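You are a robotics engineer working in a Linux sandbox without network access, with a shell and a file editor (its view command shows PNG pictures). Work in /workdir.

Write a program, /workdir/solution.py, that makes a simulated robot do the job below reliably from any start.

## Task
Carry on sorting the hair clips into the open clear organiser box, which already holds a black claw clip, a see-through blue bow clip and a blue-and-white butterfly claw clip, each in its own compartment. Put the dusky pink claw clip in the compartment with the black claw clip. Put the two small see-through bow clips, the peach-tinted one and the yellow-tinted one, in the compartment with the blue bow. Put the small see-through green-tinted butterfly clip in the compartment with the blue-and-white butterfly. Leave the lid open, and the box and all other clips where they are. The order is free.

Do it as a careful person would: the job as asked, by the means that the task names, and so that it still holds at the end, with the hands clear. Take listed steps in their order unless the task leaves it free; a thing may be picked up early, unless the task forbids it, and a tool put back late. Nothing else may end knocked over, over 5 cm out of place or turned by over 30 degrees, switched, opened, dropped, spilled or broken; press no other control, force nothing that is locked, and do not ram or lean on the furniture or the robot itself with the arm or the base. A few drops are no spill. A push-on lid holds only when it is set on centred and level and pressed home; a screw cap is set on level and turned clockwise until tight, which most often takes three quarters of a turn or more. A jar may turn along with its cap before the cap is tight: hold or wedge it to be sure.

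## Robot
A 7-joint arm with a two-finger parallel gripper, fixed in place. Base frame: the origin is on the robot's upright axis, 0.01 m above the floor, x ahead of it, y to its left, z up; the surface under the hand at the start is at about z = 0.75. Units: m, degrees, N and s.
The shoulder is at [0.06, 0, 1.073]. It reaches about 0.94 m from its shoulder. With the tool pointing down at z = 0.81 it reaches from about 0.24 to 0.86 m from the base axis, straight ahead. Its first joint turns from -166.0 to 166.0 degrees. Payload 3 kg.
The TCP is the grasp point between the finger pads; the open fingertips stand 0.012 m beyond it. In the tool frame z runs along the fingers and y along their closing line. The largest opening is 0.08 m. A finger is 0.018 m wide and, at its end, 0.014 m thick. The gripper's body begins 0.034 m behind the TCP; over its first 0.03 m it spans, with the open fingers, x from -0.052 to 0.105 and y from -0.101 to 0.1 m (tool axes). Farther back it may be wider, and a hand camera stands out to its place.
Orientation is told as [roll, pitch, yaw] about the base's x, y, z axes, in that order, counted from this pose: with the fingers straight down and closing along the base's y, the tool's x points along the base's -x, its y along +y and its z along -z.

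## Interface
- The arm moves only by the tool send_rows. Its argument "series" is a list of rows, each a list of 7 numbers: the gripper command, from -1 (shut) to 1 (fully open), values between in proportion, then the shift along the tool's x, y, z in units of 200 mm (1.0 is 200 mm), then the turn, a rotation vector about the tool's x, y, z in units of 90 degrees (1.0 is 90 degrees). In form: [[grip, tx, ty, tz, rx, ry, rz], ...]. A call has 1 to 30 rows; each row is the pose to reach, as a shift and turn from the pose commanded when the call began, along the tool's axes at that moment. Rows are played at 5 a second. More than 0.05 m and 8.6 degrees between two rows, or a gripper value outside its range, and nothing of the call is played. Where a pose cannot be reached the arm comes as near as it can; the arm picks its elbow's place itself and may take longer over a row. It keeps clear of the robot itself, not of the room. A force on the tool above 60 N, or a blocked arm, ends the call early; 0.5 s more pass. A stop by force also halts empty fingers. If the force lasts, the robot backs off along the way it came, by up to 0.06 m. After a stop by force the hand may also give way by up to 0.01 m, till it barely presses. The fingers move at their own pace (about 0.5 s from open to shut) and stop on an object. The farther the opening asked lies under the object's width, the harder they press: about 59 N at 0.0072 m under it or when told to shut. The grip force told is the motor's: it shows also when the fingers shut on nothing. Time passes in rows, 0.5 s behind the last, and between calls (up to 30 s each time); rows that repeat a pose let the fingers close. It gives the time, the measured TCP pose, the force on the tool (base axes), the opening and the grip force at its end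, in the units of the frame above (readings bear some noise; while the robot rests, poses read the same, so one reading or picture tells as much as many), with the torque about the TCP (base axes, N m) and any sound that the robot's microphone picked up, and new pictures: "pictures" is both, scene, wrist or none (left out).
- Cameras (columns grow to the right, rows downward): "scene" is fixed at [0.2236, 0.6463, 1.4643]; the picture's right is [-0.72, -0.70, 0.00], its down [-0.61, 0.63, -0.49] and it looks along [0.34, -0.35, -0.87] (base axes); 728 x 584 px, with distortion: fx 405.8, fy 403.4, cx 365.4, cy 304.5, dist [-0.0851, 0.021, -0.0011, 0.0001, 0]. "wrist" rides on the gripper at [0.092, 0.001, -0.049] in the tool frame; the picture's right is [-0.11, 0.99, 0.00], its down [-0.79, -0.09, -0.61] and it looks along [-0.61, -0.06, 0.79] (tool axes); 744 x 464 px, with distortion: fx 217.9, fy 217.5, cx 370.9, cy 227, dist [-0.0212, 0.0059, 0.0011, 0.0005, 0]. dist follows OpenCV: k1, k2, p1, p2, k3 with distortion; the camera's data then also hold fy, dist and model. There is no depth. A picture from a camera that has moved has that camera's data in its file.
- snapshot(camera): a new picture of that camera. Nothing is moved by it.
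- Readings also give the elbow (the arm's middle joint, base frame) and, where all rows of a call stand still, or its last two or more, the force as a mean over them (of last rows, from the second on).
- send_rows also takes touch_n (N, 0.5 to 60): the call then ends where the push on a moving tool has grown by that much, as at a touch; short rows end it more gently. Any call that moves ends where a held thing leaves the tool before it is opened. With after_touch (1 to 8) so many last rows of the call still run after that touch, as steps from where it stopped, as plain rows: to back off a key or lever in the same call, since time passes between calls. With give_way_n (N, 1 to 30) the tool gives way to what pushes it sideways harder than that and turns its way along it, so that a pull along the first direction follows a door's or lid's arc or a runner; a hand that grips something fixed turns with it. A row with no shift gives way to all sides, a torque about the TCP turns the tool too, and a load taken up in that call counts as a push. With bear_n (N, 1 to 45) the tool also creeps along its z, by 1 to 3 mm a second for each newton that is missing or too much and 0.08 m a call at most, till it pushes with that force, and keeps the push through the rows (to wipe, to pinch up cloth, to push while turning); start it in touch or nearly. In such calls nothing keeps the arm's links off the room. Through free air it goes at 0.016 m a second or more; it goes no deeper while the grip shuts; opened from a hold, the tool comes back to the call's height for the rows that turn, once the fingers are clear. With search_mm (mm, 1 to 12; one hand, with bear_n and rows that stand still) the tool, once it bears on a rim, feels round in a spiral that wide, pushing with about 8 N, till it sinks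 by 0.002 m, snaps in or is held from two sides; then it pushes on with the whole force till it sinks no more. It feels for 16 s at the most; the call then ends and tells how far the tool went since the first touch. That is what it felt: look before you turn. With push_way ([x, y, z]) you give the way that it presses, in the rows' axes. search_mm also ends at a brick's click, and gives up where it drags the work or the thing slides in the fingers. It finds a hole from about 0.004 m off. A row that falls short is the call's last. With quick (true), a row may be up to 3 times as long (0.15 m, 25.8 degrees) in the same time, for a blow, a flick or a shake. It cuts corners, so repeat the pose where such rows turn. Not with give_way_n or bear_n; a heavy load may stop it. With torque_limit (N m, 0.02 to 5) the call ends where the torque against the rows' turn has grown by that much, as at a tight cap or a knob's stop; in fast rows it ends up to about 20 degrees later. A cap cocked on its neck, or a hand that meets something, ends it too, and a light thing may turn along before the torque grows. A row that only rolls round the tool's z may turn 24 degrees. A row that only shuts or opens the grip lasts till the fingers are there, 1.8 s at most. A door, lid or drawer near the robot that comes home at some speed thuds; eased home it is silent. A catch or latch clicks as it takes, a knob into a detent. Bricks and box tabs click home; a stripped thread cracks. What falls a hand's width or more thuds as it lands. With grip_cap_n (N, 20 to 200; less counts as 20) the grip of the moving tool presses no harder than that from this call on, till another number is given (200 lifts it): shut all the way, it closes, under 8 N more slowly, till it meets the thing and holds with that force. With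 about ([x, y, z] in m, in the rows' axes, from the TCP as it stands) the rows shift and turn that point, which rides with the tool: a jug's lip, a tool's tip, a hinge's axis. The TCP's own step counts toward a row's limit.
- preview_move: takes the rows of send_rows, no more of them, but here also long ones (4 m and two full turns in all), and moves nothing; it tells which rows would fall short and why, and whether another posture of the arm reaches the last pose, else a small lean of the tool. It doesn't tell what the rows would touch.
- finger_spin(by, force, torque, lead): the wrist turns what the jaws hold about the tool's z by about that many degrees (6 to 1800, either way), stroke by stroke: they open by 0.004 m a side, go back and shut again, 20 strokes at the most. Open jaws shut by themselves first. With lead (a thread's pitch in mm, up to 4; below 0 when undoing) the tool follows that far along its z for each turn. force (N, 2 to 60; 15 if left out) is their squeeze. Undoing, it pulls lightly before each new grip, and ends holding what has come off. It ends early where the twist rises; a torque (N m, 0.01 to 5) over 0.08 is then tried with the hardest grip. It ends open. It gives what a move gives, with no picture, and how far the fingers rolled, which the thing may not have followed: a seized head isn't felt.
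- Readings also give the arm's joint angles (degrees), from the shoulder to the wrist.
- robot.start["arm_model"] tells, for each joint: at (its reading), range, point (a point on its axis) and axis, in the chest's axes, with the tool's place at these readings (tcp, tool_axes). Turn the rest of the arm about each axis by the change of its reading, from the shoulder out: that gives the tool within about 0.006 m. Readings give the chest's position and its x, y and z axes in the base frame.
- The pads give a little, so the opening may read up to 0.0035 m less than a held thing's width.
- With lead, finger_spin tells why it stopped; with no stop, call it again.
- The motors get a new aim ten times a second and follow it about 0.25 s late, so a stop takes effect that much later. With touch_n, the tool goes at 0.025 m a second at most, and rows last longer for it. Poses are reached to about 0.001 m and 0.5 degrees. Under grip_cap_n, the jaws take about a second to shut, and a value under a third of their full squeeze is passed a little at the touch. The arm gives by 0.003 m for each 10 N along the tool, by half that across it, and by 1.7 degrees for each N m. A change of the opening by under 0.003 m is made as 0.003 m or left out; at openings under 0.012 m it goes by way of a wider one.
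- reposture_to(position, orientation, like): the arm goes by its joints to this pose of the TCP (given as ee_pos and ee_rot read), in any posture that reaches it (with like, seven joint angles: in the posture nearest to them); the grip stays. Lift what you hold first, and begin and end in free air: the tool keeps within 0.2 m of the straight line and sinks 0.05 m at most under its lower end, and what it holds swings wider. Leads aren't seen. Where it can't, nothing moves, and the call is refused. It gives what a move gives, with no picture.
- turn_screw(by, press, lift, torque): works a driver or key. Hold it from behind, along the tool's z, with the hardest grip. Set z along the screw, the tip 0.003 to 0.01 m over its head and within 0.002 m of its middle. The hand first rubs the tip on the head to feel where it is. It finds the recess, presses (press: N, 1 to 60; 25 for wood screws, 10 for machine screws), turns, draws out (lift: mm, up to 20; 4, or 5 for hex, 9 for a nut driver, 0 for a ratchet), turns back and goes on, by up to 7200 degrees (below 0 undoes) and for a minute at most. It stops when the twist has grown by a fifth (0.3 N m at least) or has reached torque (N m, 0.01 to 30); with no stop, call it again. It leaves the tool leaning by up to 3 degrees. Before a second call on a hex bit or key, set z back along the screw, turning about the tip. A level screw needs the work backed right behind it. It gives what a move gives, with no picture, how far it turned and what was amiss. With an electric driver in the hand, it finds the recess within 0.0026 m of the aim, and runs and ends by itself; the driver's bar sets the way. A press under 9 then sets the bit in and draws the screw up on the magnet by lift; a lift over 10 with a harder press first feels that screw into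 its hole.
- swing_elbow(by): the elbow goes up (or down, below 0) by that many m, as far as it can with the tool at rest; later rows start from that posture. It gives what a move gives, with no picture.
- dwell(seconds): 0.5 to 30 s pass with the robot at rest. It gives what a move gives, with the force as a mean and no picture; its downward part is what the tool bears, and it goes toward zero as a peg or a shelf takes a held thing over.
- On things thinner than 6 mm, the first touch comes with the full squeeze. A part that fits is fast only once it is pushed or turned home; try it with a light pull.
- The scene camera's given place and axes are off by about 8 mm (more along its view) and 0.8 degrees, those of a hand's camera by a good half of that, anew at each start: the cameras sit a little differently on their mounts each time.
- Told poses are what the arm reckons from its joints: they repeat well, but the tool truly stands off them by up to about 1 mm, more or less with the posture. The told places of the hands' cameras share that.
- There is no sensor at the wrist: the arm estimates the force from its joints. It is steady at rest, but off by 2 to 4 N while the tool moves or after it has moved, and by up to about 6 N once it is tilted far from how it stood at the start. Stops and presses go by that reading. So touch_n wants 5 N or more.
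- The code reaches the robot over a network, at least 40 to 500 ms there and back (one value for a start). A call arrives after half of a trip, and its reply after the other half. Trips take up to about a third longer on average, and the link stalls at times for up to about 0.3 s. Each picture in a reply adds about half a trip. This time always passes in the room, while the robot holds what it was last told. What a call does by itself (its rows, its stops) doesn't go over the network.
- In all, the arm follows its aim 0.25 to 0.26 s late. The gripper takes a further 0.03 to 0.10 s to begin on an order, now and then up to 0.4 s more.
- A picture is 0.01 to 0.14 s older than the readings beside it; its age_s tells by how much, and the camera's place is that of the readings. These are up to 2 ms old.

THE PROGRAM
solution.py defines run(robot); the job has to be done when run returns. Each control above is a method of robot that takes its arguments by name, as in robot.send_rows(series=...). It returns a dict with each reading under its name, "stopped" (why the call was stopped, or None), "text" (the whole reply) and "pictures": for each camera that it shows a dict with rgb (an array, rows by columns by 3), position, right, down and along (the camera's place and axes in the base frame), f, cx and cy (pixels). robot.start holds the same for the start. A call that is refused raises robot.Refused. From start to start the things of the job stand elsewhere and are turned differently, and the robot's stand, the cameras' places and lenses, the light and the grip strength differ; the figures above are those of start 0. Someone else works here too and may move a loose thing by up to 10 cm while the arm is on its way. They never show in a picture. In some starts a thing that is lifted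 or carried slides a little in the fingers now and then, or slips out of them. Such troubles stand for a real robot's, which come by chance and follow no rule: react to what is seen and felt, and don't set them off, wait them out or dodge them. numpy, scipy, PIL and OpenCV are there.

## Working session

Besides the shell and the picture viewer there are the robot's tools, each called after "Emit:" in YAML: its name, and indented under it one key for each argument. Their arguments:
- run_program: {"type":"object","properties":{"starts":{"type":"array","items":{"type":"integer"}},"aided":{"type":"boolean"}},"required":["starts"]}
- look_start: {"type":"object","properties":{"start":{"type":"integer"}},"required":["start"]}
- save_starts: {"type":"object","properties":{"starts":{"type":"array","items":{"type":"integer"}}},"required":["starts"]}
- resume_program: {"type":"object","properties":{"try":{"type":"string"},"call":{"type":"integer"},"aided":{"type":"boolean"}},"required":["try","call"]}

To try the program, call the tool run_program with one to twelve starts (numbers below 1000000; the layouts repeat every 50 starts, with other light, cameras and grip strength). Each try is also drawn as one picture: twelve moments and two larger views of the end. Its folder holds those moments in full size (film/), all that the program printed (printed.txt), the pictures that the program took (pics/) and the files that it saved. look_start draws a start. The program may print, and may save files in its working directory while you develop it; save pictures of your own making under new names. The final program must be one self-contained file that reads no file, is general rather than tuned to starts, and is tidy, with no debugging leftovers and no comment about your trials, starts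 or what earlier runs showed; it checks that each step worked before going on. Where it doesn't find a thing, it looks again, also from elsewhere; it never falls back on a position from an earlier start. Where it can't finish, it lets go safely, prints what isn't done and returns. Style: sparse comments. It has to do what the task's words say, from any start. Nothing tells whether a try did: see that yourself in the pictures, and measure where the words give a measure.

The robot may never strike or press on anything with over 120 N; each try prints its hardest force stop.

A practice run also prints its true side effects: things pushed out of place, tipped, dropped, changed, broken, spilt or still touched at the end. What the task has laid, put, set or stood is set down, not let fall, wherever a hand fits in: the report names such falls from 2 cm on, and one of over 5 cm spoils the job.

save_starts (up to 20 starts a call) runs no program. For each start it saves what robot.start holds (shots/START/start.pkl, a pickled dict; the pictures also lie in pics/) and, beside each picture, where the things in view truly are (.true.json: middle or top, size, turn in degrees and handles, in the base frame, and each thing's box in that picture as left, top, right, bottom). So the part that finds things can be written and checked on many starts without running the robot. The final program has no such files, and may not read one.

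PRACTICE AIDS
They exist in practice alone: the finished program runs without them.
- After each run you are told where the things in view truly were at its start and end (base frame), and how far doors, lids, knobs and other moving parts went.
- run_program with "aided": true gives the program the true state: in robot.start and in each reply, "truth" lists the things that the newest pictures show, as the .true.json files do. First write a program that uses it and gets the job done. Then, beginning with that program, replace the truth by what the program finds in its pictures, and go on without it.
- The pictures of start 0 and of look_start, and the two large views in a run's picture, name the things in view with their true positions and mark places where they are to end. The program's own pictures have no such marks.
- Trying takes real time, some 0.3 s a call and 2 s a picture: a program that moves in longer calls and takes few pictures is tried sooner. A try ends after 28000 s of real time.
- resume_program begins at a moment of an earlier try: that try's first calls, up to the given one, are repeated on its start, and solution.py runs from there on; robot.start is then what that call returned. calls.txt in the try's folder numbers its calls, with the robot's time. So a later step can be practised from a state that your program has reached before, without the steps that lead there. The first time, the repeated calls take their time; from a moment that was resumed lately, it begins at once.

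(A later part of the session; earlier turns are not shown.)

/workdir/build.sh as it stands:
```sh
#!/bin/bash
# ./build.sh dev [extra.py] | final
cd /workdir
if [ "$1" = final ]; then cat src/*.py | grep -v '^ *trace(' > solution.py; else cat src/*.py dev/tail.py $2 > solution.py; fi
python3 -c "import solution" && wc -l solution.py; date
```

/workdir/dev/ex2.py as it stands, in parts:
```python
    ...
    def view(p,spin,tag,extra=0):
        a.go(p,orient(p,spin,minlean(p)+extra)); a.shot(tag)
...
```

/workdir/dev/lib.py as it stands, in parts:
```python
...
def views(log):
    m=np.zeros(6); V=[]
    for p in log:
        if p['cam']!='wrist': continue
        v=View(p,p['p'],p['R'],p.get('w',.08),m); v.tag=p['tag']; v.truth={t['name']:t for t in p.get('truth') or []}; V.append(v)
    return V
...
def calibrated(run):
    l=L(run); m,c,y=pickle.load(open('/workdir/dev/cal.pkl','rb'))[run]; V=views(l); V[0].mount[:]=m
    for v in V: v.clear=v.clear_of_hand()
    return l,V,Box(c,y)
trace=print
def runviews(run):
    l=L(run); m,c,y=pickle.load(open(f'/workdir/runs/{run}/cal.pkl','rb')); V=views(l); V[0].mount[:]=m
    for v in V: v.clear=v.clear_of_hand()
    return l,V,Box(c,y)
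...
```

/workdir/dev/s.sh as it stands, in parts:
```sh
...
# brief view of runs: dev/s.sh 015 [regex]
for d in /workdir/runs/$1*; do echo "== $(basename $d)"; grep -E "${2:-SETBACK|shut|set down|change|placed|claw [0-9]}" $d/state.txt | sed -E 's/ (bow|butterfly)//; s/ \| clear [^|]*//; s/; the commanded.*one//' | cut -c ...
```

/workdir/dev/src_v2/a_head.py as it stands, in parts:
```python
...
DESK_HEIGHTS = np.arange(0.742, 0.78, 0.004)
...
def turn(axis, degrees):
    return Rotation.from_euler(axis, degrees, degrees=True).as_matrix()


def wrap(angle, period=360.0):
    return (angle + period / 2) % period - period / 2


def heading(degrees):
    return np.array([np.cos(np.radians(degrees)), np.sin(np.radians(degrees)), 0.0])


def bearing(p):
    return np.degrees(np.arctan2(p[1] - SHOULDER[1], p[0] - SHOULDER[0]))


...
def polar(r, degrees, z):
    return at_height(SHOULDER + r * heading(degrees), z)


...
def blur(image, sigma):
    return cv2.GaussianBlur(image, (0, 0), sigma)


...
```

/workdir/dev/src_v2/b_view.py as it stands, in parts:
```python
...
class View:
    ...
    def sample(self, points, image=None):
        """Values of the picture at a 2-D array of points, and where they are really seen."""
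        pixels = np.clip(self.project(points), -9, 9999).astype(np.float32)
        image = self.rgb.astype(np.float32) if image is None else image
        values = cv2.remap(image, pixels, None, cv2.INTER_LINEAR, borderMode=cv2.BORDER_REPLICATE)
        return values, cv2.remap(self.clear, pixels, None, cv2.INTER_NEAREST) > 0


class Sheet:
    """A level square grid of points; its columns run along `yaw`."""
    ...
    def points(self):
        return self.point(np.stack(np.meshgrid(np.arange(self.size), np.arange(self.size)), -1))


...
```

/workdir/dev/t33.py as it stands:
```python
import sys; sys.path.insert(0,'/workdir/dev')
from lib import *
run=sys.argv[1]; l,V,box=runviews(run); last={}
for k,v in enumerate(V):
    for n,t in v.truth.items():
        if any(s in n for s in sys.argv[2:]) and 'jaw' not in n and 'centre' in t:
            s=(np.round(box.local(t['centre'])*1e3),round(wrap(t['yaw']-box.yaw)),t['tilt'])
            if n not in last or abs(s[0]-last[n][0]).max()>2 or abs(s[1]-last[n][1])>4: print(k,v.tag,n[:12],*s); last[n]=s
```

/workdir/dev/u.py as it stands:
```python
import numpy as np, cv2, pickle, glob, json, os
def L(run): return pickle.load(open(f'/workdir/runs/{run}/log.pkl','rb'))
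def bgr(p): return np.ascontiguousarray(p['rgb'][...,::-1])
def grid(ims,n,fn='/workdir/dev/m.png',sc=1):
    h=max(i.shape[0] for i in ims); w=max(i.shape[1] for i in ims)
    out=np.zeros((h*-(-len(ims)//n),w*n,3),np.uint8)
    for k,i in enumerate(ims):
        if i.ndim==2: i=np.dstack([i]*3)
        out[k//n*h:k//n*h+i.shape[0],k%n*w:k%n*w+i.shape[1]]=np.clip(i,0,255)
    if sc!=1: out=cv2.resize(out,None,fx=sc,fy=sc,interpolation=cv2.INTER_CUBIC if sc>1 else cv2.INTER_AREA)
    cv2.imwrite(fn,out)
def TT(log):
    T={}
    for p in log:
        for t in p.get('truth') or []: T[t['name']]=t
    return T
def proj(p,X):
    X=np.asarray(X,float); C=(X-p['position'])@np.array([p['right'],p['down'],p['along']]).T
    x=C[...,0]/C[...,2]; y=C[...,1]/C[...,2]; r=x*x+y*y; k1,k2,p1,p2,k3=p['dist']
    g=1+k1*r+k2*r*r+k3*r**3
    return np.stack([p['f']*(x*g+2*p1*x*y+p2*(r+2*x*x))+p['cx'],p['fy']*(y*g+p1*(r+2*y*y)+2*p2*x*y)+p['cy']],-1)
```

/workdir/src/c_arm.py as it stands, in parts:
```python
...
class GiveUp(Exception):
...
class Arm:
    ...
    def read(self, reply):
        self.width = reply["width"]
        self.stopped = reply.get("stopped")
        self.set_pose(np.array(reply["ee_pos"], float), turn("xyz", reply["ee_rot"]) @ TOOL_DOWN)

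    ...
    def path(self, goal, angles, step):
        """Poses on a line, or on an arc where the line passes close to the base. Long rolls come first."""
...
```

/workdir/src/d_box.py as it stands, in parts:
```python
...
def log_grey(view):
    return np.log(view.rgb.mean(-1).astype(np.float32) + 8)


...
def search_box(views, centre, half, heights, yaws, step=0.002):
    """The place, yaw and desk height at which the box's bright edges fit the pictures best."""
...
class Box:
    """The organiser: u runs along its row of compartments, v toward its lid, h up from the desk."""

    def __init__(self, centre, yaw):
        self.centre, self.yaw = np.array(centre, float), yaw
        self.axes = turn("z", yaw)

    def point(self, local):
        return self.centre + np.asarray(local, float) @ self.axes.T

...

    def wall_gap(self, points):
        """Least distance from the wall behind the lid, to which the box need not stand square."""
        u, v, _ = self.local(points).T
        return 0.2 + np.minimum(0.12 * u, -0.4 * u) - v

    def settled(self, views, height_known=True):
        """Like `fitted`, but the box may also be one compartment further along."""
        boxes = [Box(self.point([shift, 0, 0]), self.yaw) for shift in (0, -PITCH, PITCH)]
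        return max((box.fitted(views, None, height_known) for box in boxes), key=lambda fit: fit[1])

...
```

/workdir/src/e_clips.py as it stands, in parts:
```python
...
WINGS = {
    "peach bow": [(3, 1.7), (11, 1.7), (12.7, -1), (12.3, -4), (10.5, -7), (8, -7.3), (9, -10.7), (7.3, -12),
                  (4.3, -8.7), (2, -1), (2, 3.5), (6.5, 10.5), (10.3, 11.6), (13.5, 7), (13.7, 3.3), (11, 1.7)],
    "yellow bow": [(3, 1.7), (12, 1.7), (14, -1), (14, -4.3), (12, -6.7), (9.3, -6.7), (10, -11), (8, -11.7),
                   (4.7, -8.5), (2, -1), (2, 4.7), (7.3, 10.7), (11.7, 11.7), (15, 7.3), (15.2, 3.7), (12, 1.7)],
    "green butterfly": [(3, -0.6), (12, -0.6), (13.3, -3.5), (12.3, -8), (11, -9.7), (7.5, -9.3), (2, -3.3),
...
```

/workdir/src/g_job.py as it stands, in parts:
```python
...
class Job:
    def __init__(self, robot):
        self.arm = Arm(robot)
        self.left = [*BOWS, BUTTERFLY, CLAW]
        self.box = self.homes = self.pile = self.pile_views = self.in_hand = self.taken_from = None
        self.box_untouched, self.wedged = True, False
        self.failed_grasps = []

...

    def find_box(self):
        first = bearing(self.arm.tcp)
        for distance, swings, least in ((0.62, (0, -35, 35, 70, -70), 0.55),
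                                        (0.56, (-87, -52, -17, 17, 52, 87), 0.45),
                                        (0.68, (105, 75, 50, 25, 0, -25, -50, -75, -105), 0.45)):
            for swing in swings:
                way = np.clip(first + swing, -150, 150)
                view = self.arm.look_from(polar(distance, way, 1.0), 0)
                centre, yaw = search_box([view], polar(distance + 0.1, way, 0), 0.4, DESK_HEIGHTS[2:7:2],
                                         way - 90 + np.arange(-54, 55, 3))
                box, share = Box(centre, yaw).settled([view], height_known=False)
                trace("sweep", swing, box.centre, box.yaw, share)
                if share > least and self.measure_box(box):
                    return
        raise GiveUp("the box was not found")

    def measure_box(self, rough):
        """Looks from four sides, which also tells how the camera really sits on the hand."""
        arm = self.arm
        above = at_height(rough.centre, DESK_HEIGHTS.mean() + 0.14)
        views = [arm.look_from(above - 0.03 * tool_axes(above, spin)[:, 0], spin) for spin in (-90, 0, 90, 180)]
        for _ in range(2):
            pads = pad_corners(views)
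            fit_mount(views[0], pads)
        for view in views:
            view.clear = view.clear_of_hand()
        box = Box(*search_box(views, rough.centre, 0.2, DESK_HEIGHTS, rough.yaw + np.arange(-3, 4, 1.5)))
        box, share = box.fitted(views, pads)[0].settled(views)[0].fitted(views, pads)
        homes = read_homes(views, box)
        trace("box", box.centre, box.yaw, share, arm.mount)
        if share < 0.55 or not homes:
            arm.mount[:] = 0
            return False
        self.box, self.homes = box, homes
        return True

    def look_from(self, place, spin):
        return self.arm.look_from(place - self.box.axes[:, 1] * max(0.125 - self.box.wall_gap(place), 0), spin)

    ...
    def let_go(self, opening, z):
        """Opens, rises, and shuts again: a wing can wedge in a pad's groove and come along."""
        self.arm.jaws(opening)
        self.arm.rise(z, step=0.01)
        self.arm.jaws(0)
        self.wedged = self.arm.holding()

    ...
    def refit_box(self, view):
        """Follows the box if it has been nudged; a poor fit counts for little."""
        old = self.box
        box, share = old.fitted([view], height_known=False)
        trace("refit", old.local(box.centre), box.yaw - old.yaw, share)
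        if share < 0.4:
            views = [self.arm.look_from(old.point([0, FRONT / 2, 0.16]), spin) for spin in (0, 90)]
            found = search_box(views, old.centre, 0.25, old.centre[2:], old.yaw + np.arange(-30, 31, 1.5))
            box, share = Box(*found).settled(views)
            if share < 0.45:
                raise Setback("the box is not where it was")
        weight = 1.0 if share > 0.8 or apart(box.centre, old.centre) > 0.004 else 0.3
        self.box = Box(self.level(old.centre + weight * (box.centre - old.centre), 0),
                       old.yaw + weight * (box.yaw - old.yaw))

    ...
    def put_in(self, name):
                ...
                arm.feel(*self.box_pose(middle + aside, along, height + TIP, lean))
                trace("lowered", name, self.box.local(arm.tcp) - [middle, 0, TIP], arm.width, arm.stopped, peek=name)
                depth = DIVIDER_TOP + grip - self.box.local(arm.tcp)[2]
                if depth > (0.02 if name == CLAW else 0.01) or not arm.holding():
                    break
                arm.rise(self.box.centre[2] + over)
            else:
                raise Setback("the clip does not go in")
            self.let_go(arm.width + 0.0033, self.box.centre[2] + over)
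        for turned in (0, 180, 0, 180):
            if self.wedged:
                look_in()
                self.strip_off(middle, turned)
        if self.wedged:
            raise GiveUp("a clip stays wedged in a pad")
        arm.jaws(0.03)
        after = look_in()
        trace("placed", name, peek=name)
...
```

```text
truly, at the start (base frame, m): pink claw hair clip middle [0.683, 0.168, 0.76], turned -22.0 degrees; organiser box first compartment top [0.764, 0.059, 0.757], turned -88.0 degrees; peach bow hair clip middle [0.487, 0.12, 0.76], turned 167.0 degrees; organiser box third compartment top [0.766, -0.016, 0.757], turned -88.0 degrees; green butterfly hair clip middle [0.674, 0.295, 0.76], turned -20.0 degrees; organiser box fifth compartment top [0.768, -0.091, 0.757], turned -88.0 degrees; yellow bow hair clip middle [0.75, 0.187, 0.76], turned 58.0 degrees; clear shell hair clip middle [0.618, 0.237, 0.761], turned -47.0 degrees; pink claw hair clip jaw middle [0.683, 0.17, 0.774], turned to -0.0 degrees (shut 0.0, open 52.0); black flat hair clip jaw middle [0.613, 0.006, 0.759], turned to -0.0 degrees (shut 0.0, open 26.0); pink bear hair clip middle [0.557, -0.03, 0.762], turned -91.0 degrees; blue star hair clip middle [0.59, -0.024, 0.76], turned -101.0 degrees; black flat hair clip middle [0.618, -0.001, 0.755], turned -57.0 degrees; cream spotted bow hair clip middle [0.527, -0.056, 0.763], turned -9.0 degrees; cream spotted bow hair clip jaw middle [0.524, -0.053, 0.756], turned to -0.0 degrees (shut 0.0, open 24.0)
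truly, at the end (base frame, m): pink claw hair clip middle [0.748, 0.056, 0.763], turned -5.0 degrees; organiser box first compartment top [0.76, 0.059, 0.757], turned -88.0 degrees; peach bow hair clip middle [0.763, -0.017, 0.763], turned -133.0 degrees; organiser box third compartment top [0.763, -0.016, 0.757], turned -88.0 degrees; green butterfly hair clip middle [0.745, -0.091, 0.764], turned -87.0 degrees; organiser box fifth compartment top [0.766, -0.091, 0.757], turned -88.0 degrees; yellow bow hair clip middle [0.734, -0.019, 0.761], turned 112.0 degrees; pink claw hair clip jaw middle [0.748, 0.059, 0.777], turned to -0.0 degrees (shut 0.0, open 52.0); black claw hair clip jaw middle [0.784, 0.06, 0.771], turned to -0.0 degrees (shut 0.0, open 52.0); black claw hair clip middle [0.782, 0.06, 0.762], turned -89.0 degrees; blue bow hair clip middle [0.782, -0.014, 0.769], turned -95.0 degrees; yellow bow hair clip jaw middle [0.734, -0.018, 0.767], turned to -0.0 degrees (shut 0.0, open 24.0); clear organiser box middle [0.761, -0.035, 0.781], turned -88.0 degrees; yellow box handle middle [0.843, -0.032, 0.785], turned to 0.4 degrees (shut 0.0, open 90.0); organiser box lid middle [0.868, -0.031, 0.785], turned to 194.0 degrees (shut 0.0, open 194.0); frosted flat hair clip jaw middle [0.664, -0.007, 0.759], turned to -0.0 degrees (shut 0.0, open 26.0)
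truly, parts that move: pink claw hair clip jaw turns from 0 (shut) to 52 (open) degrees: -0 at the start, -0 to -0 on the way, -0 at the end; black flat hair clip jaw turns from 0 (shut) to 26 (open) degrees: -0 at the start, -0 to -0 on the way, -0 at the end; cream spotted bow hair clip jaw turns from 0 (shut) to 24 (open) degrees: -0 at the start, -0 to -0 on the way, -0 at the end; black claw hair clip jaw turns from 0 (shut) to 52 (open) degrees: -0 at the start, -0 to -0 on the way, -0 at the end; yellow bow hair clip jaw turns from 0 (shut) to 24 (open) degrees: -0 at the start, -0 to -0 on the way, -0 at the end; frosted flat hair clip jaw turns from 0 (shut) to 26 (open) degrees: -0 at the start, -0 to -0 on the way, -0 at the end; blue butterfly claw hair clip jaw turns from 0 (shut) to 52 (open) degrees: -0 at the start, -0 to -0 on the way, -0 at the end; yellow box handle turns from 0 (shut) to 90 (open) degrees: 0.3 at the start, 0.3 to 0.4 on the way, 0.4 at the end

start 59: the program ran to its end; ended at 24 s after 7 calls; force stops 0; side effects: none; picture: runs/023_start59/film.png
truly, at the start (base frame, m): pink claw hair clip middle [0.72, 0.354, 0.764], turned -18.0 degrees; organiser box first compartment top [0.799, 0.236, 0.76], turned -80.0 degrees; peach bow hair clip middle [0.763, 0.403, 0.764], turned 31.0 degrees; organiser box third compartment top [0.813, 0.162, 0.76], turned -80.0 degrees; green butterfly hair clip middle [0.657, 0.339, 0.764], turned -126.0 degrees; organiser box fifth compartment top [0.826, 0.088, 0.76], turned -80.0 degrees; yellow bow hair clip middle [0.574, 0.171, 0.764], turned 58.0 degrees
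truly, at the end (base frame, m): pink claw hair clip middle [0.72, 0.354, 0.764], turned -18.0 degrees; organiser box first compartment top [0.799, 0.236, 0.76], turned -80.0 degrees; peach bow hair clip middle [0.763, 0.403, 0.764], turned 31.0 degrees; organiser box third compartment top [0.813, 0.162, 0.76], turned -80.0 degrees; green butterfly hair clip middle [0.657, 0.339, 0.764], turned -126.0 degrees; organiser box fifth compartment top [0.826, 0.088, 0.76], turned -80.0 degrees; yellow bow hair clip middle [0.574, 0.171, 0.764], turned 58.0 degrees
truly, parts that move: clear shell hair clip jaw turns from 0 (shut) to 24 (open) degrees: -0 at the start, -0 to -0 on the way, -0 at the end; pink claw hair clip jaw turns from 0 (shut) to 52 (open) degrees: -0 at the start, -0 to -0 on the way, -0 at the end; black flat hair clip jaw turns from 0 (shut) to 26 (open) degrees: -0 at the start, -0 to -0 on the way, -0 at the end; blue star hair clip jaw turns from 0 (shut) to 24 (open) degrees: -0 at the start, -0 to -0 on the way, -0 at the end; pink bear hair clip jaw turns from 0 (shut) to 24 (open) degrees: -0 at the start, -0 to -0 on the way, -0 at the end
Stopping: the hand met something
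Not done: the peach bow clip was not seen to end in its compartment.
Not done: the yellow bow clip was not seen to end in its compartment.
Not done: the green butterfly clip was not seen to end in its compartment.
Not done: the pink claw clip was not seen to end in its compartment.

start 61: the program ran to its end; ended at 395 s after 222 calls; force stops 0; side effects: green butterfly hair clip was let fall 3 cm into its place; picture: runs/023_start61/film.png
truly, at the start (base frame, m): pink claw hair clip middle [0.631, 0.452, 0.768], turned -12.0 degrees; organiser box first compartment top [0.761, 0.321, 0.765], turned -98.0 degrees; peach bow hair clip middle [0.575, 0.354, 0.769], turned -94.0 degrees; organiser box third compartment top [0.75, 0.246, 0.765], turned -98.0 degrees; green butterfly hair clip middle [0.629, 0.34, 0.769], turned 147.0 degrees; organiser box fifth compartment top [0.74, 0.172, 0.765], turned -98.0 degrees; yellow bow hair clip middle [0.477, 0.325, 0.769], turned 63.0 degrees; cream spotted bow hair clip middle [0.518, 0.194, 0.771], turned 1.0 degrees; pink bear hair clip middle [0.544, 0.227, 0.77], turned -87.0 degrees; cream spotted bow hair clip jaw middle [0.514, 0.196, 0.764], turned to -0.0 degrees (shut 0.0, open 24.0); silver bow hair clip middle [0.496, 0.124, 0.769], turned -78.0 degrees; long pale pink hair clip middle [0.565, 0.207, 0.768], turned 3.0 degrees; black flat hair clip jaw middle [0.59, 0.257, 0.773], turned to -0.0 degrees (shut 0.0, open 26.0); blue star hair clip middle [0.579, 0.234, 0.769], turned -98.0 degrees; black flat hair clip middle [0.594, 0.25, 0.77], turned -38.0 degrees; pink flat hair clip jaw middle [0.554, 0.155, 0.774], turned to -0.0 degrees (shut 0.0, open 26.0)
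truly, at the end (base frame, m): pink claw hair clip middle [0.742, 0.32, 0.771], turned -14.0 degrees; organiser box first compartment top [0.761, 0.32, 0.765], turned -98.0 degrees; peach bow hair clip middle [0.742, 0.248, 0.772], turned -106.0 degrees; organiser box third compartment top [0.75, 0.245, 0.765], turned -98.0 degrees; green butterfly hair clip middle [0.714, 0.175, 0.772], turned -139.0 degrees; organiser box fifth compartment top [0.739, 0.171, 0.765], turned -98.0 degrees; yellow bow hair clip middle [0.724, 0.249, 0.77], turned 71.0 degrees; pink claw hair clip jaw middle [0.742, 0.323, 0.785], turned to -0.0 degrees (shut 0.0, open 52.0); black claw hair clip jaw middle [0.787, 0.316, 0.779], turned to -0.0 degrees (shut 0.0, open 52.0); black claw hair clip middle [0.785, 0.316, 0.77], turned -99.0 degrees; blue bow hair clip middle [0.769, 0.244, 0.778], turned -105.0 degrees; yellow bow hair clip jaw middle [0.725, 0.249, 0.775], turned to -0.0 degrees (shut 0.0, open 24.0); clear organiser box middle [0.744, 0.227, 0.79], turned -98.0 degrees; yellow box handle middle [0.826, 0.215, 0.793], turned to 0.4 degrees (shut 0.0, open 90.0); organiser box lid middle [0.851, 0.212, 0.794], turned to 194.0 degrees (shut 0.0, open 194.0); blue butterfly claw hair clip jaw middle [0.754, 0.168, 0.789], turned to -0.0 degrees (shut 0.0, open 52.0)
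truly, parts that move: cream spotted bow hair clip jaw turns from 0 (shut) to 24 (open) degrees: -0 at the start, -0 to -0 on the way, -0 at the end; black flat hair clip jaw turns from 0 (shut) to 26 (open) degrees: -0 at the start, -0 to -0 on the way, -0 at the end; pink flat hair clip jaw turns from 0 (shut) to 26 (open) degrees: -0 at the start, -0 to -0 on the way, -0 at the end; pink claw hair clip jaw turns from 0 (shut) to 52 (open) degrees: -0 at the start, -0 to -0 on the way, -0 at the end; pink bear hair clip jaw turns from 0 (shut) to 24 (open) degrees: -0 at the start, -0 to -0 on the way, -0 at the end; blue star hair clip jaw turns from 0 (shut) to 24 (open) degrees: -0 at the start, -0 to -0 on the way, -0 at the end; pink plush hair clip jaw turns from 0 (shut) to 24 (open) degrees: -0 at the start, -0 to -0 on the way, -0 at the end; blue butterfly claw hair clip jaw turns from 0 (shut) to 52 (open) degrees: -0 at the start, -0 to -0 on the way, -0 at the end
Trying again: the clip has slipped out
```

```bash
cd /workdir; cat runs/023_start59/state.txt | cut -c1-150; cut -c1-230 runs/023_start59/moves.txt; echo; grep -E "SETBACK|0.71[0-9]+ 0.45|0.70[0-9]+ 0.4[56]" runs/023_start107/state.txt | cut -c1-140; for s in 128 58; do grep -E "(shut|lowered|placed) yel" runs/023_start$s/state.txt | sed -E 's/the force on the tool changed[^|]*//; s/\| clear[^|]*//' | cut -c1-200; done; cd dev; python3 t33.py 023_start107 "green b"
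```

```text
   2 p1 sweep 0 [0.0209 0.7842 0.7577] 2.907 0.1875
   8 p2 sweep -35 [0.7856 0.0980 0.7605] -79.01 0.4615
  18 p3 sweep 35 [0.1225 0.6293 0.7453] 2.634 0.3125
1.9 6 [0.2814, 0.58, 0.9996] 0.0801 [2.0, -1.7, -0.2] [66.2, 16.4, 3.1, 107.6, -1.0, 56.0, 0.6] None None
8.5 12 [0.5733, 0.3478, 0.9992] 0.0801 [0.8, 0.6, 1.4] [47.7, 16.8, -14.8, 107.7, 5.8, 56.2, -3.7] None None
17.5 24 [-0.0909, 0.5997, 0.9982] 0.0801 [2.5, -0.6, -0.1] [86.1, 17.1, 19.6, 108.0, -6.9, 56.2, 4.4] None None
23.7 12 [-0.3332, 0.4515, 0.9997] 0.0801 [1.2, 0.8, 1.2] [98.9, 15.4, 34.2, 112.5, -10.8, 55.3, 7.7] stopped in row 11: the arm was blocked (arm near the robot's body); the commanded pose is now the measured one None

  60 p15 SETBACK the clip has slipped out [-0.2061 -0.1175 0.0502]
 147 p31 SETBACK the clip has slipped out [-0.2479 -0.1106 0.0500]
 103 p22 shut yellow bow 0.0312 0.0309 | inhand [ 1. -0.  8.] y0 t7
 117 p24 lowered yellow bow [-0.0002 -0.0063 0.0293] 0.0309 None | inhand [1. 1. 9.] y-1 t2 | blue  -19 18 11 y-3 t0 | yello -18 -7 33 y89 t2
 126 p26 placed yellow bow | blue  -20 20 16 y-11 t28 | yello -20 -31 9 y0 t0
 173 p29 shut yellow bow 0.0235 0.02365 | inhand [1. 1. 7.] y1 t0
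 190 p31 lowered yellow bow [-0.0001 -0.0100 0.0282] 0.0223 None | inhand [1. 1. 8.] y-1 t2 | blue  -20 17 12 y-3 t9 | yello -17 -11 32 y178 t2
 219 p36 placed yellow bow | blue  -20 19 16 y-6 t28 | yello -17 -30 7 y-160 t171
0 find_box green butter [-368.  136.    6.] -139 0
```

```bash
cd /workdir && awk '$1>114 && $1<127' runs/023_start128/moves.txt | sed -E 's/\[[^]]*\] (None|stop)/\1/' | cut -c1-110; cd dev; cat > t38.py <<'E'
from lib import *
ims=[]
for run in ['023_start107','023_start118','023_start101','023_start128','016_start60','023_start52']:
    l,V,box=runviews(run); sheet=Sheet(box.point([0,.2,0]),0.3,0.002,box.yaw)
    v=[v for v in V if v.tag=='measure_box'][1]; f,s=v.sample(sheet.points()); ims.append((f*s[...,None])[::-1,:,::-1][40:230]*1.3)
grid(ims,3)
E
python3 t38.py
```

```text
117.3 17 [0.7988, -0.0245, 0.7916] 0.0309 [-0.7, -0.2, -1.2] None None
118.9 3 [0.7986, -0.0246, 0.7914] 0.0341 [-0.9, -0.3, -1.3] None None
120.3 4 [0.7989, -0.0241, 0.8246] 0.0341 [-1.4, 0.5, -0.9] None None
123.1 6 [0.799, -0.0245, 0.8248] 0.0 [-1.0, 0.4, -0.4] None None
124.5 3 [0.799, -0.0245, 0.8248] 0.0299 [-1.1, 0.3, -0.5] None None
125.5 1 [0.7988, -0.0241, 0.8259] 0.0299 [-1.0, 0.3, -1.0] None None
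126.7 1 [0.799, -0.0244, 0.835] 0.0299 [-1.4, 1.0, -0.1] None None
```

View /workdir/dev/m.png

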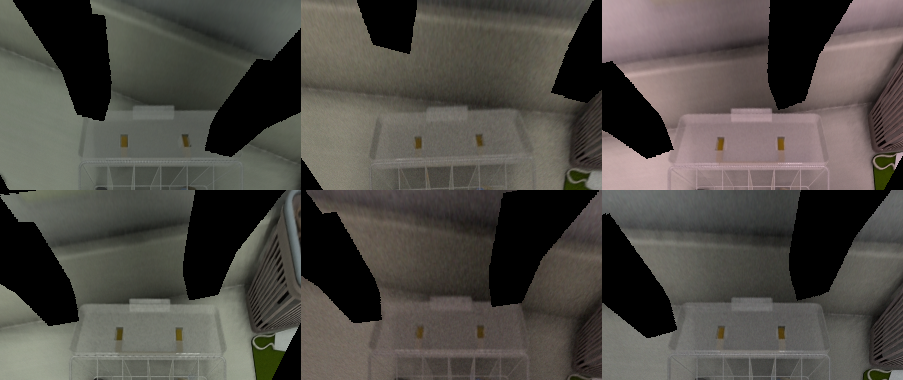

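```bash
cd /workdir/dev; cat > t38.py <<'E'
from lib import *
def wall_yaw(views, box):
    greys = [log_grey(view) for view in views]
    def strength(yaw):
        points = Sheet(box.point([0, 0.4, 0]), 0.3, 0.004, yaw).points()[35:115]
        samples = [view.sample(points, grey) for view, grey in zip(views, greys)]
        return sum(((np.tanh((blur(flat, 1) - blur(flat, 3)) / 0.02) * seen).mean(1) ** 2).sum() for flat, seen in samples)
    Y=box.yaw + np.arange(-30, 31); S=np.array([strength(y) for y in Y])
    return Y[S.argmax()],S.max()/np.median(S)
out=[]
for run in sorted(os.path.basename(d) for d in glob.glob('/workdir/runs/01[67]_*')+glob.glob('/workdir/runs/023_*')):
    if run.endswith('59') or run=='017_start107' or (run[:3]=='017' and os.path.exists('/workdir/runs/023'+run[3:])): continue
    l,V,box=runviews(run); T={}
    for v in V[::-1]: T.update(v.truth)
    y,q=wall_yaw([v for v in V if v.tag=='measure_box'][-4:],box)
    g=min(.19-(T[n+' hair clip']['centre']-box.centre)@heading(y+90) for n in WINGS)
    out.append('%s skew%.0f err%.0f q%.1f gap%.2f b%.0f'%(run[9:],y-box.yaw,wrap(y+90-T['long pale pink hair clip']['yaw']),q,g,bearing(box.centre)-bearing(V[0].tcp)))
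print(' | '.join(out))
l=L('023_start59'); V=views(l); grid([bgr(l[1])],1)
E
python3 t38.py
```

```text
0 skew-1 err-1 q4.5 gap0.18 b-39 | 13 skew-7 err-2 q6.4 gap0.28 b-28 | 22 skew7 err-1 q5.1 gap0.21 b-5 | 60 skew-10 err-2 q5.7 gap0.37 b-41 | 62 skew1 err-1 q4.2 gap0.28 b15 | 104 skew-17 err-1 q4.0 gap0.27 b17 | 115 skew-1 err-2 q4.5 gap0.32 b24 | 117 skew-4 err-2 q5.2 gap0.20 b-37 | 124 skew-3 err-1 q6.0 gap0.23 b-2 | 129 skew-2 err-1 q6.0 gap0.21 b-61 | 101 skew8 err-1 q4.3 gap0.35 b5 | 107 skew-22 err-1 q9.6 gap0.20 b28 | 114 skew5 err-2 q4.5 gap0.26 b6 | 118 skew-6 err-2 q8.8 gap0.20 b-18 | 121 skew-12 err-2 q5.8 gap0.33 b4 | 125 skew2 err-1 q5.5 gap0.21 b11 | 128 skew11 err-0 q3.3 gap0.19 b-47 | 52 skew-3 err-1 q4.7 gap0.38 b-39 | 55 skew-6 err-1 q5.6 gap0.22 b-23 | 58 skew-4 err-1 q4.0 gap0.21 b-36 | 61 skew16 err5 q2.0 gap0.29 b-28
```

View /workdir/dev/m.png

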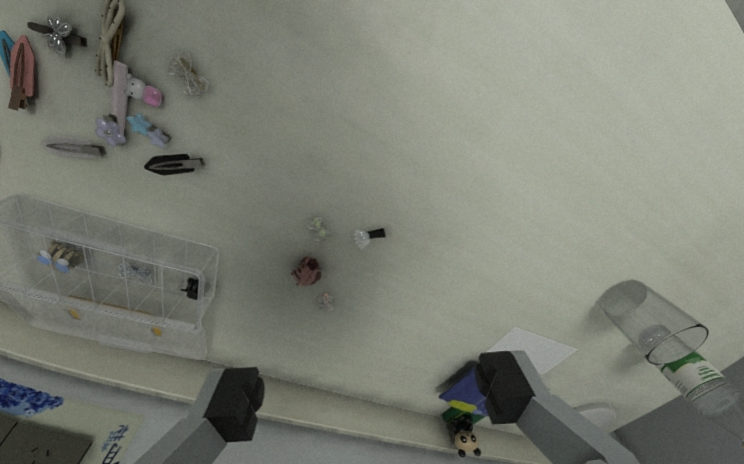

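```bash
cd /workdir && python3 - <<'E'
def sub(fn,a,b):
    s=open(fn).read(); assert s.count(a)==1,(fn,a,s.count(a)); open(fn,'w').write(s.replace(a,b))
def between(fn,a,b,new):
    s=open(fn).read(); i=s.index(a); j=s.index(b,i) if b else len(s); open(fn,'w').write(s[:i]+new+s[j:])
f='src/d_box.py'
sub(f,'''    def __init__(self, centre, yaw):
        self.centre, self.yaw = np.array(centre, float), yaw
''','''    def __init__(self, centre, yaw, wall_yaw=None):
        self.centre, self.yaw, self.wall_yaw = np.array(centre, float), yaw, wall_yaw
''')
between(f,'    def wall_gap','    def settled','''    def find_wall(self, views):
        """The box need not stand square to the wall behind its lid, whose long edges tell its direction."""
        def strength(yaw):
            points = Sheet(self.point([0, 0.4, 0]), 0.3, 0.004, yaw).points()[35:115]
            rows = [(np.tanh((blur(flat, 1) - blur(flat, 3)) / 0.02) * seen).mean(1)
                    for flat, seen in (view.sample(points, log_grey(view)) for view in views)]
            return np.square(rows).sum()

        self.wall_yaw = max(self.yaw + np.arange(-35, 36), key=strength)

    def wall_gap(self, points):
        along, toward, _ = ((points - self.centre) @ turn("z", self.wall_yaw)).T
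        return 0.19 - 0.1 * np.abs(along) - toward

''')
f='src/g_job.py'
between(f,'    def find_box','    def measure_box','''    def sight_box(self, distance, way):
        view = self.arm.look_from(polar(distance, way, 1.0), 0)
        centre, yaw = search_box([view], polar(distance + 0.1, way, 0), 0.4, DESK_HEIGHTS[2:7:2],
                                 way - 90 + np.arange(-54, 55, 3))
        box, share = Box(centre, yaw).settled([view], height_known=False)
        trace("sweep", way, box.centre, box.yaw, share)
        return box, share, view

    def find_box(self):
        for distance, ways, least in ((0.62, (15, 45, -15), 0.55),
                                      (0.56, (-30, 0, 30, 60), 0.45),
                                      (0.66, (100, 75, 50, 25, 0, -25, -50, -75, -100), 0.4)):
            for way in ways:
                box, share, view = self.sight_box(distance, way)
                if 0.3 < share <= least:
                    box, share, view = self.sight_box(distance, np.clip(bearing(box.centre), -100, 100))
                if share > least and self.measure_box(box, view):
                    return
        raise GiveUp("the box was not found")

''')
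sub(f,'def measure_box(self, rough):','def measure_box(self, rough, overview):')
sub(f,'''        self.box, self.homes = box, homes
''','''        box.find_wall(views + [overview])
        trace("wall", box.wall_yaw - box.yaw)
        self.box, self.homes = box, homes
''')
sub(f,'''old.yaw + weight * (box.yaw - old.yaw))''','''old.yaw + weight * (box.yaw - old.yaw), old.wall_yaw)''')
sub(f,'''            self.let_go(arm.width + 0.0033, self.box.centre[2] + over)
''','''            opening = arm.width + 0.0033
            self.let_go(opening, max(arm.tcp[2] + 0.006, self.box.centre[2] + 0.048))
            self.let_go(opening, self.box.centre[2] + over)
''')
s=open('dev/lib.py').read().replace("    return l,V,Box(c,y)\ndef facepairs","    b=Box(c,y); W=[v for v in V if v.tag in('measure_box','find_box','sight_box')][-5:]\n    if W: b.find_wall(W)\n    return l,V,b\ndef facepairs"); open('dev/lib.py','w').write(s)
E
cd dev; cat > t38.py <<'E'
from lib import *
out=[]
for run in sorted(os.path.basename(d) for d in glob.glob('/workdir/runs/016_*')+glob.glob('/workdir/runs/023_*')):
    if run.endswith('59'): continue
    l,V,box=runviews(run); T={}
    for v in V[::-1]: T.update(v.truth)
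    out.append('%s:%.0f'%(run[9:],wrap(box.wall_yaw+90-T['long pale pink hair clip']['yaw'])))
print(*out)
E
python3 t38.py; cd ..; for d in runs/023_*; do echo -n "$(basename $d | cut -c10-): "; grep -E " (shut|lowered) (pe|ye|gr)" $d/state.txt | sed -E 's/.* (shut|lowered) (.).*\] (0\.0[0-9]+) .*inhand \[ *([-0-9.]+) +([-0-9.]+) +([-0-9.]+)\] y[-0-9]+ t([0-9]+).*/>\3 z\6t\7 |/; s/.* shut (.)[a-z ]* (0[.0-9]*) .*inhand \[ *([-0-9.]+) +([-0-9.]+) +([-0-9.]+)\] y[-0-9]+ t([0-9]+).*/\1 \2 z\5t\6/; s/0\.0//' | tr '\n' ' '; echo; done
```

```text
0:-1 13:-2 22:-1 60:-2 62:-0 101:-1 107:-0 114:-2 118:-2 121:-2 125:-1 128:-0 52:-1 55:-1 58:-1 61:5
101: p 241 z6.t0 p 241 z8.t177 >241 z8.t177 | y 235 z6.t0 >235 z6.t0 | g 204 z6.t0 >193 z6.t19 | 
107: p 24 z7.t0 y 234 z7.t0 >234 z6.t0 | p 24 z7.t0 p 24 z8.t177 >24 z8.t177 | 
114: p 288 z6.t0 >288 z6.t0 | y 239 z7.t4 y 236 z6.t0 >223 z6.t18 | g 205 z6.t0 >193 z6.t19 | 
118: p 241 z6.t0 >241 z6.t4 | y 235 z6.t0 >216 z5.t26 | g 311 z7.t0 g 204 z6.t0 g 311 z5.t41 >311 z6.t45 | 
121: p 288 z6.t0 >288 z5.t0 | g 204 z6.t0 >204 z5.t0 | y 314 z6.t0 >314 z6.t0 | 
125: p 238 z6.t0 >238 z6.t0 | g 204 z6.t0 >204 z7.t1 | y 241 z11.t0 y 234 z6.t0 y 315 z5.t44 >313 z5.t42 | 
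128: p 239 z7.t0 >239 z7.t0 | y 312 z8.t7 >309 z9.t2 | g 203 z7.t0 >203 z7.t0 | 
52: p 241 z6.t0 >241 z7.t0 | g 204 z6.t0 >204 z7.t0 | y 233 z6.t0 >233 z6.t0 | 
55: p 241 z6.t0 >24 z6.t0 | g 204 z6.t0 g 308 z5.t48 >308 z5.t48 | y 298 z8.t0 y 235 z6.t0 y 234 z6.t0 >221 z6.t19 | 
58: p 24 z6.t0 >24 z6.t0 | g 204 z6.t0 >204 z6.t0 | y 235 z7.t0 >223 z8.t2 | 
59: 
61: p 24 z6.t0 >24 z6.t0 | g 206 z6.t0 >204 z6.t0 | y 235 z5.t0 y 311 z6.t0 y 235 z5.t0 >235 z5.t1 | 
```

```bash
cd /workdir && ./build.sh dev
```

```text
1206 solution.py
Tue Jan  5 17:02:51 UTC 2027
```

Emit:
run_program:
  starts: [59,107,128,53,56,66,69,70,73,76,77,163]
  aided: true

```text
start 59: the program ran to its end; ended at 248 s after 142 calls; force stops 0; side effects: none; picture: runs/024_start59/film.png
truly, at the start (base frame, m): pink claw hair clip middle [0.72, 0.354, 0.764], turned -18.0 degrees; organiser box first compartment top [0.799, 0.236, 0.76], turned -80.0 degrees; peach bow hair clip middle [0.763, 0.403, 0.764], turned 31.0 degrees; organiser box third compartment top [0.813, 0.162, 0.76], turned -80.0 degrees; green butterfly hair clip middle [0.657, 0.339, 0.764], turned -126.0 degrees; organiser box fifth compartment top [0.826, 0.088, 0.76], turned -80.0 degrees; yellow bow hair clip middle [0.574, 0.171, 0.764], turned 58.0 degrees
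truly, at the end (base frame, m): pink claw hair clip middle [0.786, 0.231, 0.767], turned 5.0 degrees; organiser box first compartment top [0.799, 0.235, 0.76], turned -80.0 degrees; peach bow hair clip middle [0.806, 0.162, 0.767], turned 98.0 degrees; organiser box third compartment top [0.813, 0.162, 0.76], turned -80.0 degrees; green butterfly hair clip middle [0.815, 0.088, 0.767], turned -99.0 degrees; organiser box fifth compartment top [0.826, 0.088, 0.76], turned -80.0 degrees; yellow bow hair clip middle [0.811, 0.159, 0.775], turned 2.0 degrees; pink claw hair clip jaw middle [0.785, 0.234, 0.78], turned to -0.0 degrees (shut 0.0, open 52.0); black claw hair clip jaw middle [0.822, 0.24, 0.775], turned to -0.0 degrees (shut 0.0, open 52.0); black claw hair clip middle [0.82, 0.24, 0.766], turned -81.0 degrees; blue bow hair clip middle [0.83, 0.166, 0.773], turned -85.0 degrees; clear organiser box middle [0.813, 0.143, 0.785], turned -80.0 degrees; yellow box handle middle [0.894, 0.158, 0.789], turned to 0.3 degrees (shut 0.0, open 90.0); organiser box lid middle [0.918, 0.162, 0.789], turned to 194.0 degrees (shut 0.0, open 194.0); blue butterfly claw hair clip jaw middle [0.841, 0.09, 0.784], turned to -0.0 degrees (shut 0.0, open 52.0); black flat hair clip jaw middle [0.661, 0.181, 0.763], turned to -0.0 degrees (shut 0.0, open 26.0)
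truly, parts that move: black flat hair clip jaw turns from 0 (shut) to 26 (open) degrees: -0 at the start, -0 to -0 on the way, -0 at the end; long pale pink hair clip jaw turns from 0 (shut) to 24 (open) degrees: -0 at the start, -0 to -0 on the way, -0 at the end; frosted flat hair clip jaw turns from 0 (shut) to 26 (open) degrees: -0 at the start, -0 to -0 on the way, -0 at the end; blue butterfly claw hair clip jaw turns from 0 (shut) to 52 (open) degrees: -0 at the start, -0 to -0 on the way, -0 at the end; yellow box handle turns from 0 (shut) to 90 (open) degrees: 0.3 at the start, 0.3 to 0.3 on the way, 0.3 at the end; organiser box lid turns from 0 (shut) to 194 (open) degrees: 194 at the start, 194 to 194 on the way, 194 at the end; black claw hair clip jaw turns from 0 (shut) to 52 (open) degrees: -0 at the start, -0 to -0 on the way, -0 at the end; organiser box latch turns from 0 (shut) to 100 (open) degrees: 70 at the start, 70 to 70 on the way, 70 at the end

start 107: the program ran to its end; ended at 908 s after 499 calls; force stops 0; side effects: clip green was dropped, not set down; green butterfly hair clip was let fall 7 cm into its place; picture: runs/024_start107/film.png
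truly, at the start (base frame, m): pink claw hair clip middle [0.622, 0.243, 0.774], turned -24.0 degrees; organiser box first compartment top [0.703, 0.153, 0.771], turned -65.0 degrees; peach bow hair clip middle [0.53, 0.243, 0.774], turned 23.0 degrees; organiser box third compartment top [0.735, 0.085, 0.771], turned -65.0 degrees; green butterfly hair clip middle [0.713, 0.458, 0.774], turned 156.0 degrees; organiser box fifth compartment top [0.766, 0.017, 0.771], turned -65.0 degrees; yellow bow hair clip middle [0.662, 0.365, 0.774], turned -15.0 degrees; silver bow hair clip middle [0.509, -0.059, 0.775], turned -67.0 degrees; cream spotted bow hair clip middle [0.521, -0.015, 0.777], turned 3.0 degrees; white plush rabbit middle [0.581, -0.174, 0.785]; pink bear hair clip middle [0.545, 0.018, 0.776], turned -85.0 degrees; long pale pink hair clip middle [0.567, 0.0, 0.774], turned 4.0 degrees; blue flat hair clip middle [0.597, -0.069, 0.769], turned 166.0 degrees; pink flat hair clip jaw middle [0.609, -0.064, 0.78], turned to -0.0 degrees (shut 0.0, open 26.0); blue flat hair clip jaw middle [0.605, -0.071, 0.773], turned to -0.0 degrees (shut 0.0, open 26.0); pink flat hair clip middle [0.604, -0.06, 0.774], turned 144.0 degrees
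truly, at the end (base frame, m): pink claw hair clip middle [0.694, 0.146, 0.782], turned 23.0 degrees; organiser box first compartment top [0.703, 0.152, 0.771], turned -65.0 degrees; peach bow hair clip middle [0.721, 0.083, 0.776], turned 90.0 degrees; organiser box third compartment top [0.734, 0.084, 0.771], turned -65.0 degrees; green butterfly hair clip middle [0.79, -0.192, 0.775], turned -97.0 degrees; organiser box fifth compartment top [0.765, 0.016, 0.771], turned -65.0 degrees; yellow bow hair clip middle [0.732, 0.083, 0.787], turned 13.0 degrees; pink bear hair clip middle [0.545, 0.018, 0.776], turned -85.0 degrees; cream spotted bow hair clip middle [0.521, -0.015, 0.777], turned 3.0 degrees; lilac flower hair clip middle [0.596, 0.0, 0.781], turned 15.0 degrees; long pale pink hair clip middle [0.567, 0.0, 0.774], turned 4.0 degrees; blue star hair clip middle [0.582, 0.027, 0.775], turned -96.0 degrees; lilac flower hair clip jaw middle [0.595, 0.0, 0.775], turned to -0.0 degrees (shut 0.0, open 24.0); long pale pink hair clip jaw middle [0.566, 0.0, 0.769], turned to -0.0 degrees (shut 0.0, open 24.0); silver bow hair clip middle [0.509, -0.059, 0.775], turned -67.0 degrees; black flat hair clip jaw middle [0.592, 0.05, 0.779], turned to -0.0 degrees (shut 0.0, open 26.0)
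truly, parts that move: pink flat hair clip jaw turns from 0 (shut) to 26 (open) degrees: -0 at the start, -0 to -0 on the way, -0 at the end; blue flat hair clip jaw turns from 0 (shut) to 26 (open) degrees: -0 at the start, -0 to -0 on the way, -0 at the end; black claw hair clip jaw turns from 0 (shut) to 52 (open) degrees: -0 at the start, -0 to -0 on the way, -0 at the end; pink claw hair clip jaw turns from 0 (shut) to 52 (open) degrees: -0 at the start, -0 to -0 on the way, -0 at the end; black flat hair clip jaw turns from 0 (shut) to 26 (open) degrees: -0 at the start, -0 to -0 on the way, -0 at the end; yellow box handle turns from 0 (shut) to 90 (open) degrees: 0.3 at the start, 0.3 to 0.3 on the way, 0.3 at the end; blue butterfly claw hair clip jaw turns from 0 (shut) to 52 (open) degrees: -0 at the start, -0 to -0 on the way, -0 at the end; organiser box lid turns from 0 (shut) to 194 (open) degrees: 194 at the start, 194 to 194 on the way, 194 at the end
Trying again: the clip has slipped out
Trying again: the fingers shut on nothing
Trying again: the clip does not show in its compartment
Not done: the green butterfly clip was not seen to end in its compartment.

start 128: the program ran to its end; ended at 220 s after 141 calls; force stops 0; side effects: clip blue tipped; green butterfly hair clip was let fall 3 cm into its place; picture: runs/024_start128/film.png
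truly, at the start (base frame, m): pink claw hair clip middle [0.729, 0.166, 0.756], turned -28.0 degrees; organiser box first compartment top [0.824, 0.047, 0.753], turned -104.0 degrees; peach bow hair clip middle [0.59, 0.311, 0.756], turned -133.0 degrees; organiser box third compartment top [0.805, -0.026, 0.753], turned -104.0 degrees; green butterfly hair clip middle [0.493, 0.111, 0.756], turned -96.0 degrees; organiser box fifth compartment top [0.786, -0.099, 0.753], turned -104.0 degrees; yellow bow hair clip middle [0.817, 0.335, 0.756], turned -73.0 degrees
truly, at the end (base frame, m): pink claw hair clip middle [0.81, 0.048, 0.759], turned -19.0 degrees; organiser box first compartment top [0.823, 0.047, 0.753], turned -104.0 degrees; peach bow hair clip middle [0.796, -0.025, 0.759], turned -110.0 degrees; organiser box third compartment top [0.804, -0.026, 0.753], turned -104.0 degrees; yellow bow hair clip middle [0.781, -0.025, 0.764], turned -7.0 degrees; pink claw hair clip jaw middle [0.811, 0.051, 0.773], turned to -0.0 degrees (shut 0.0, open 52.0); black claw hair clip jaw middle [0.846, 0.041, 0.767], turned to -0.0 degrees (shut 0.0, open 52.0); black claw hair clip middle [0.844, 0.042, 0.758], turned -106.0 degrees; clear organiser box middle [0.797, -0.043, 0.777], turned -104.0 degrees; blue bow hair clip middle [0.829, -0.03, 0.761], turned -156.0 degrees; blue bow hair clip jaw middle [0.828, -0.028, 0.756], turned to -0.0 degrees (shut 0.0, open 24.0); yellow box handle middle [0.877, -0.063, 0.781], turned to 0.3 degrees (shut 0.0, open 90.0); organiser box lid middle [0.901, -0.069, 0.781], turned to 194.0 degrees (shut 0.0, open 194.0); blue butterfly claw hair clip jaw middle [0.801, -0.103, 0.777], turned to -0.0 degrees (shut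 0.0, open 52.0); blue butterfly claw hair clip middle [0.8, -0.103, 0.763], turned -124.0 degrees; black flat hair clip jaw middle [0.662, 0.004, 0.755], turned to -0.0 degrees (shut 0.0, open 26.0)
truly, parts that move: pink claw hair clip jaw turns from 0 (shut) to 52 (open) degrees: -0 at the start, -0 to -0 on the way, -0 at the end; black flat hair clip jaw turns from 0 (shut) to 26 (open) degrees: -0 at the start, -0 to -0 on the way, -0 at the end; black claw hair clip jaw turns from 0 (shut) to 52 (open) degrees: -0 at the start, -0 to -0 on the way, -0 at the end; blue star hair clip jaw turns from 0 (shut) to 24 (open) degrees: -0 at the start, -0 to -0 on the way, -0 at the end; pink bear hair clip jaw turns from 0 (shut) to 24 (open) degrees: -0 at the start, -0 to -0 on the way, -0 at the end; blue butterfly claw hair clip jaw turns from 0 (shut) to 52 (open) degrees: -0 at the start, -0 to -0 on the way, -0 at the end; yellow box handle turns from 0 (shut) to 90 (open) degrees: 0.3 at the start, 0.3 to 0.3 on the way, 0.3 at the end; organiser box lid turns from 0 (shut) to 194 (open) degrees: 194 at the start, 194 to 194 on the way, 194 at the end

start 53: the program ran to its end; ended at 268 s after 141 calls; force stops 0; side effects: green butterfly hair clip was let fall 3 cm into its place; picture: runs/024_start53/film.png
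truly, at the start (base frame, m): pink claw hair clip middle [0.678, 0.3, 0.761], turned -27.0 degrees; organiser box first compartment top [0.748, 0.238, 0.757], turned -92.0 degrees; peach bow hair clip middle [0.442, 0.216, 0.761], turned -75.0 degrees; organiser box third compartment top [0.746, 0.163, 0.757], turned -92.0 degrees; green butterfly hair clip middle [0.629, 0.249, 0.761], turned -173.0 degrees; organiser box fifth compartment top [0.743, 0.088, 0.757], turned -92.0 degrees; yellow bow hair clip middle [0.493, 0.276, 0.761], turned 133.0 degrees; clear shell hair clip middle [0.636, 0.404, 0.761], turned -96.0 degrees; pink claw hair clip jaw middle [0.679, 0.303, 0.774], turned to -0.0 degrees (shut 0.0, open 52.0)
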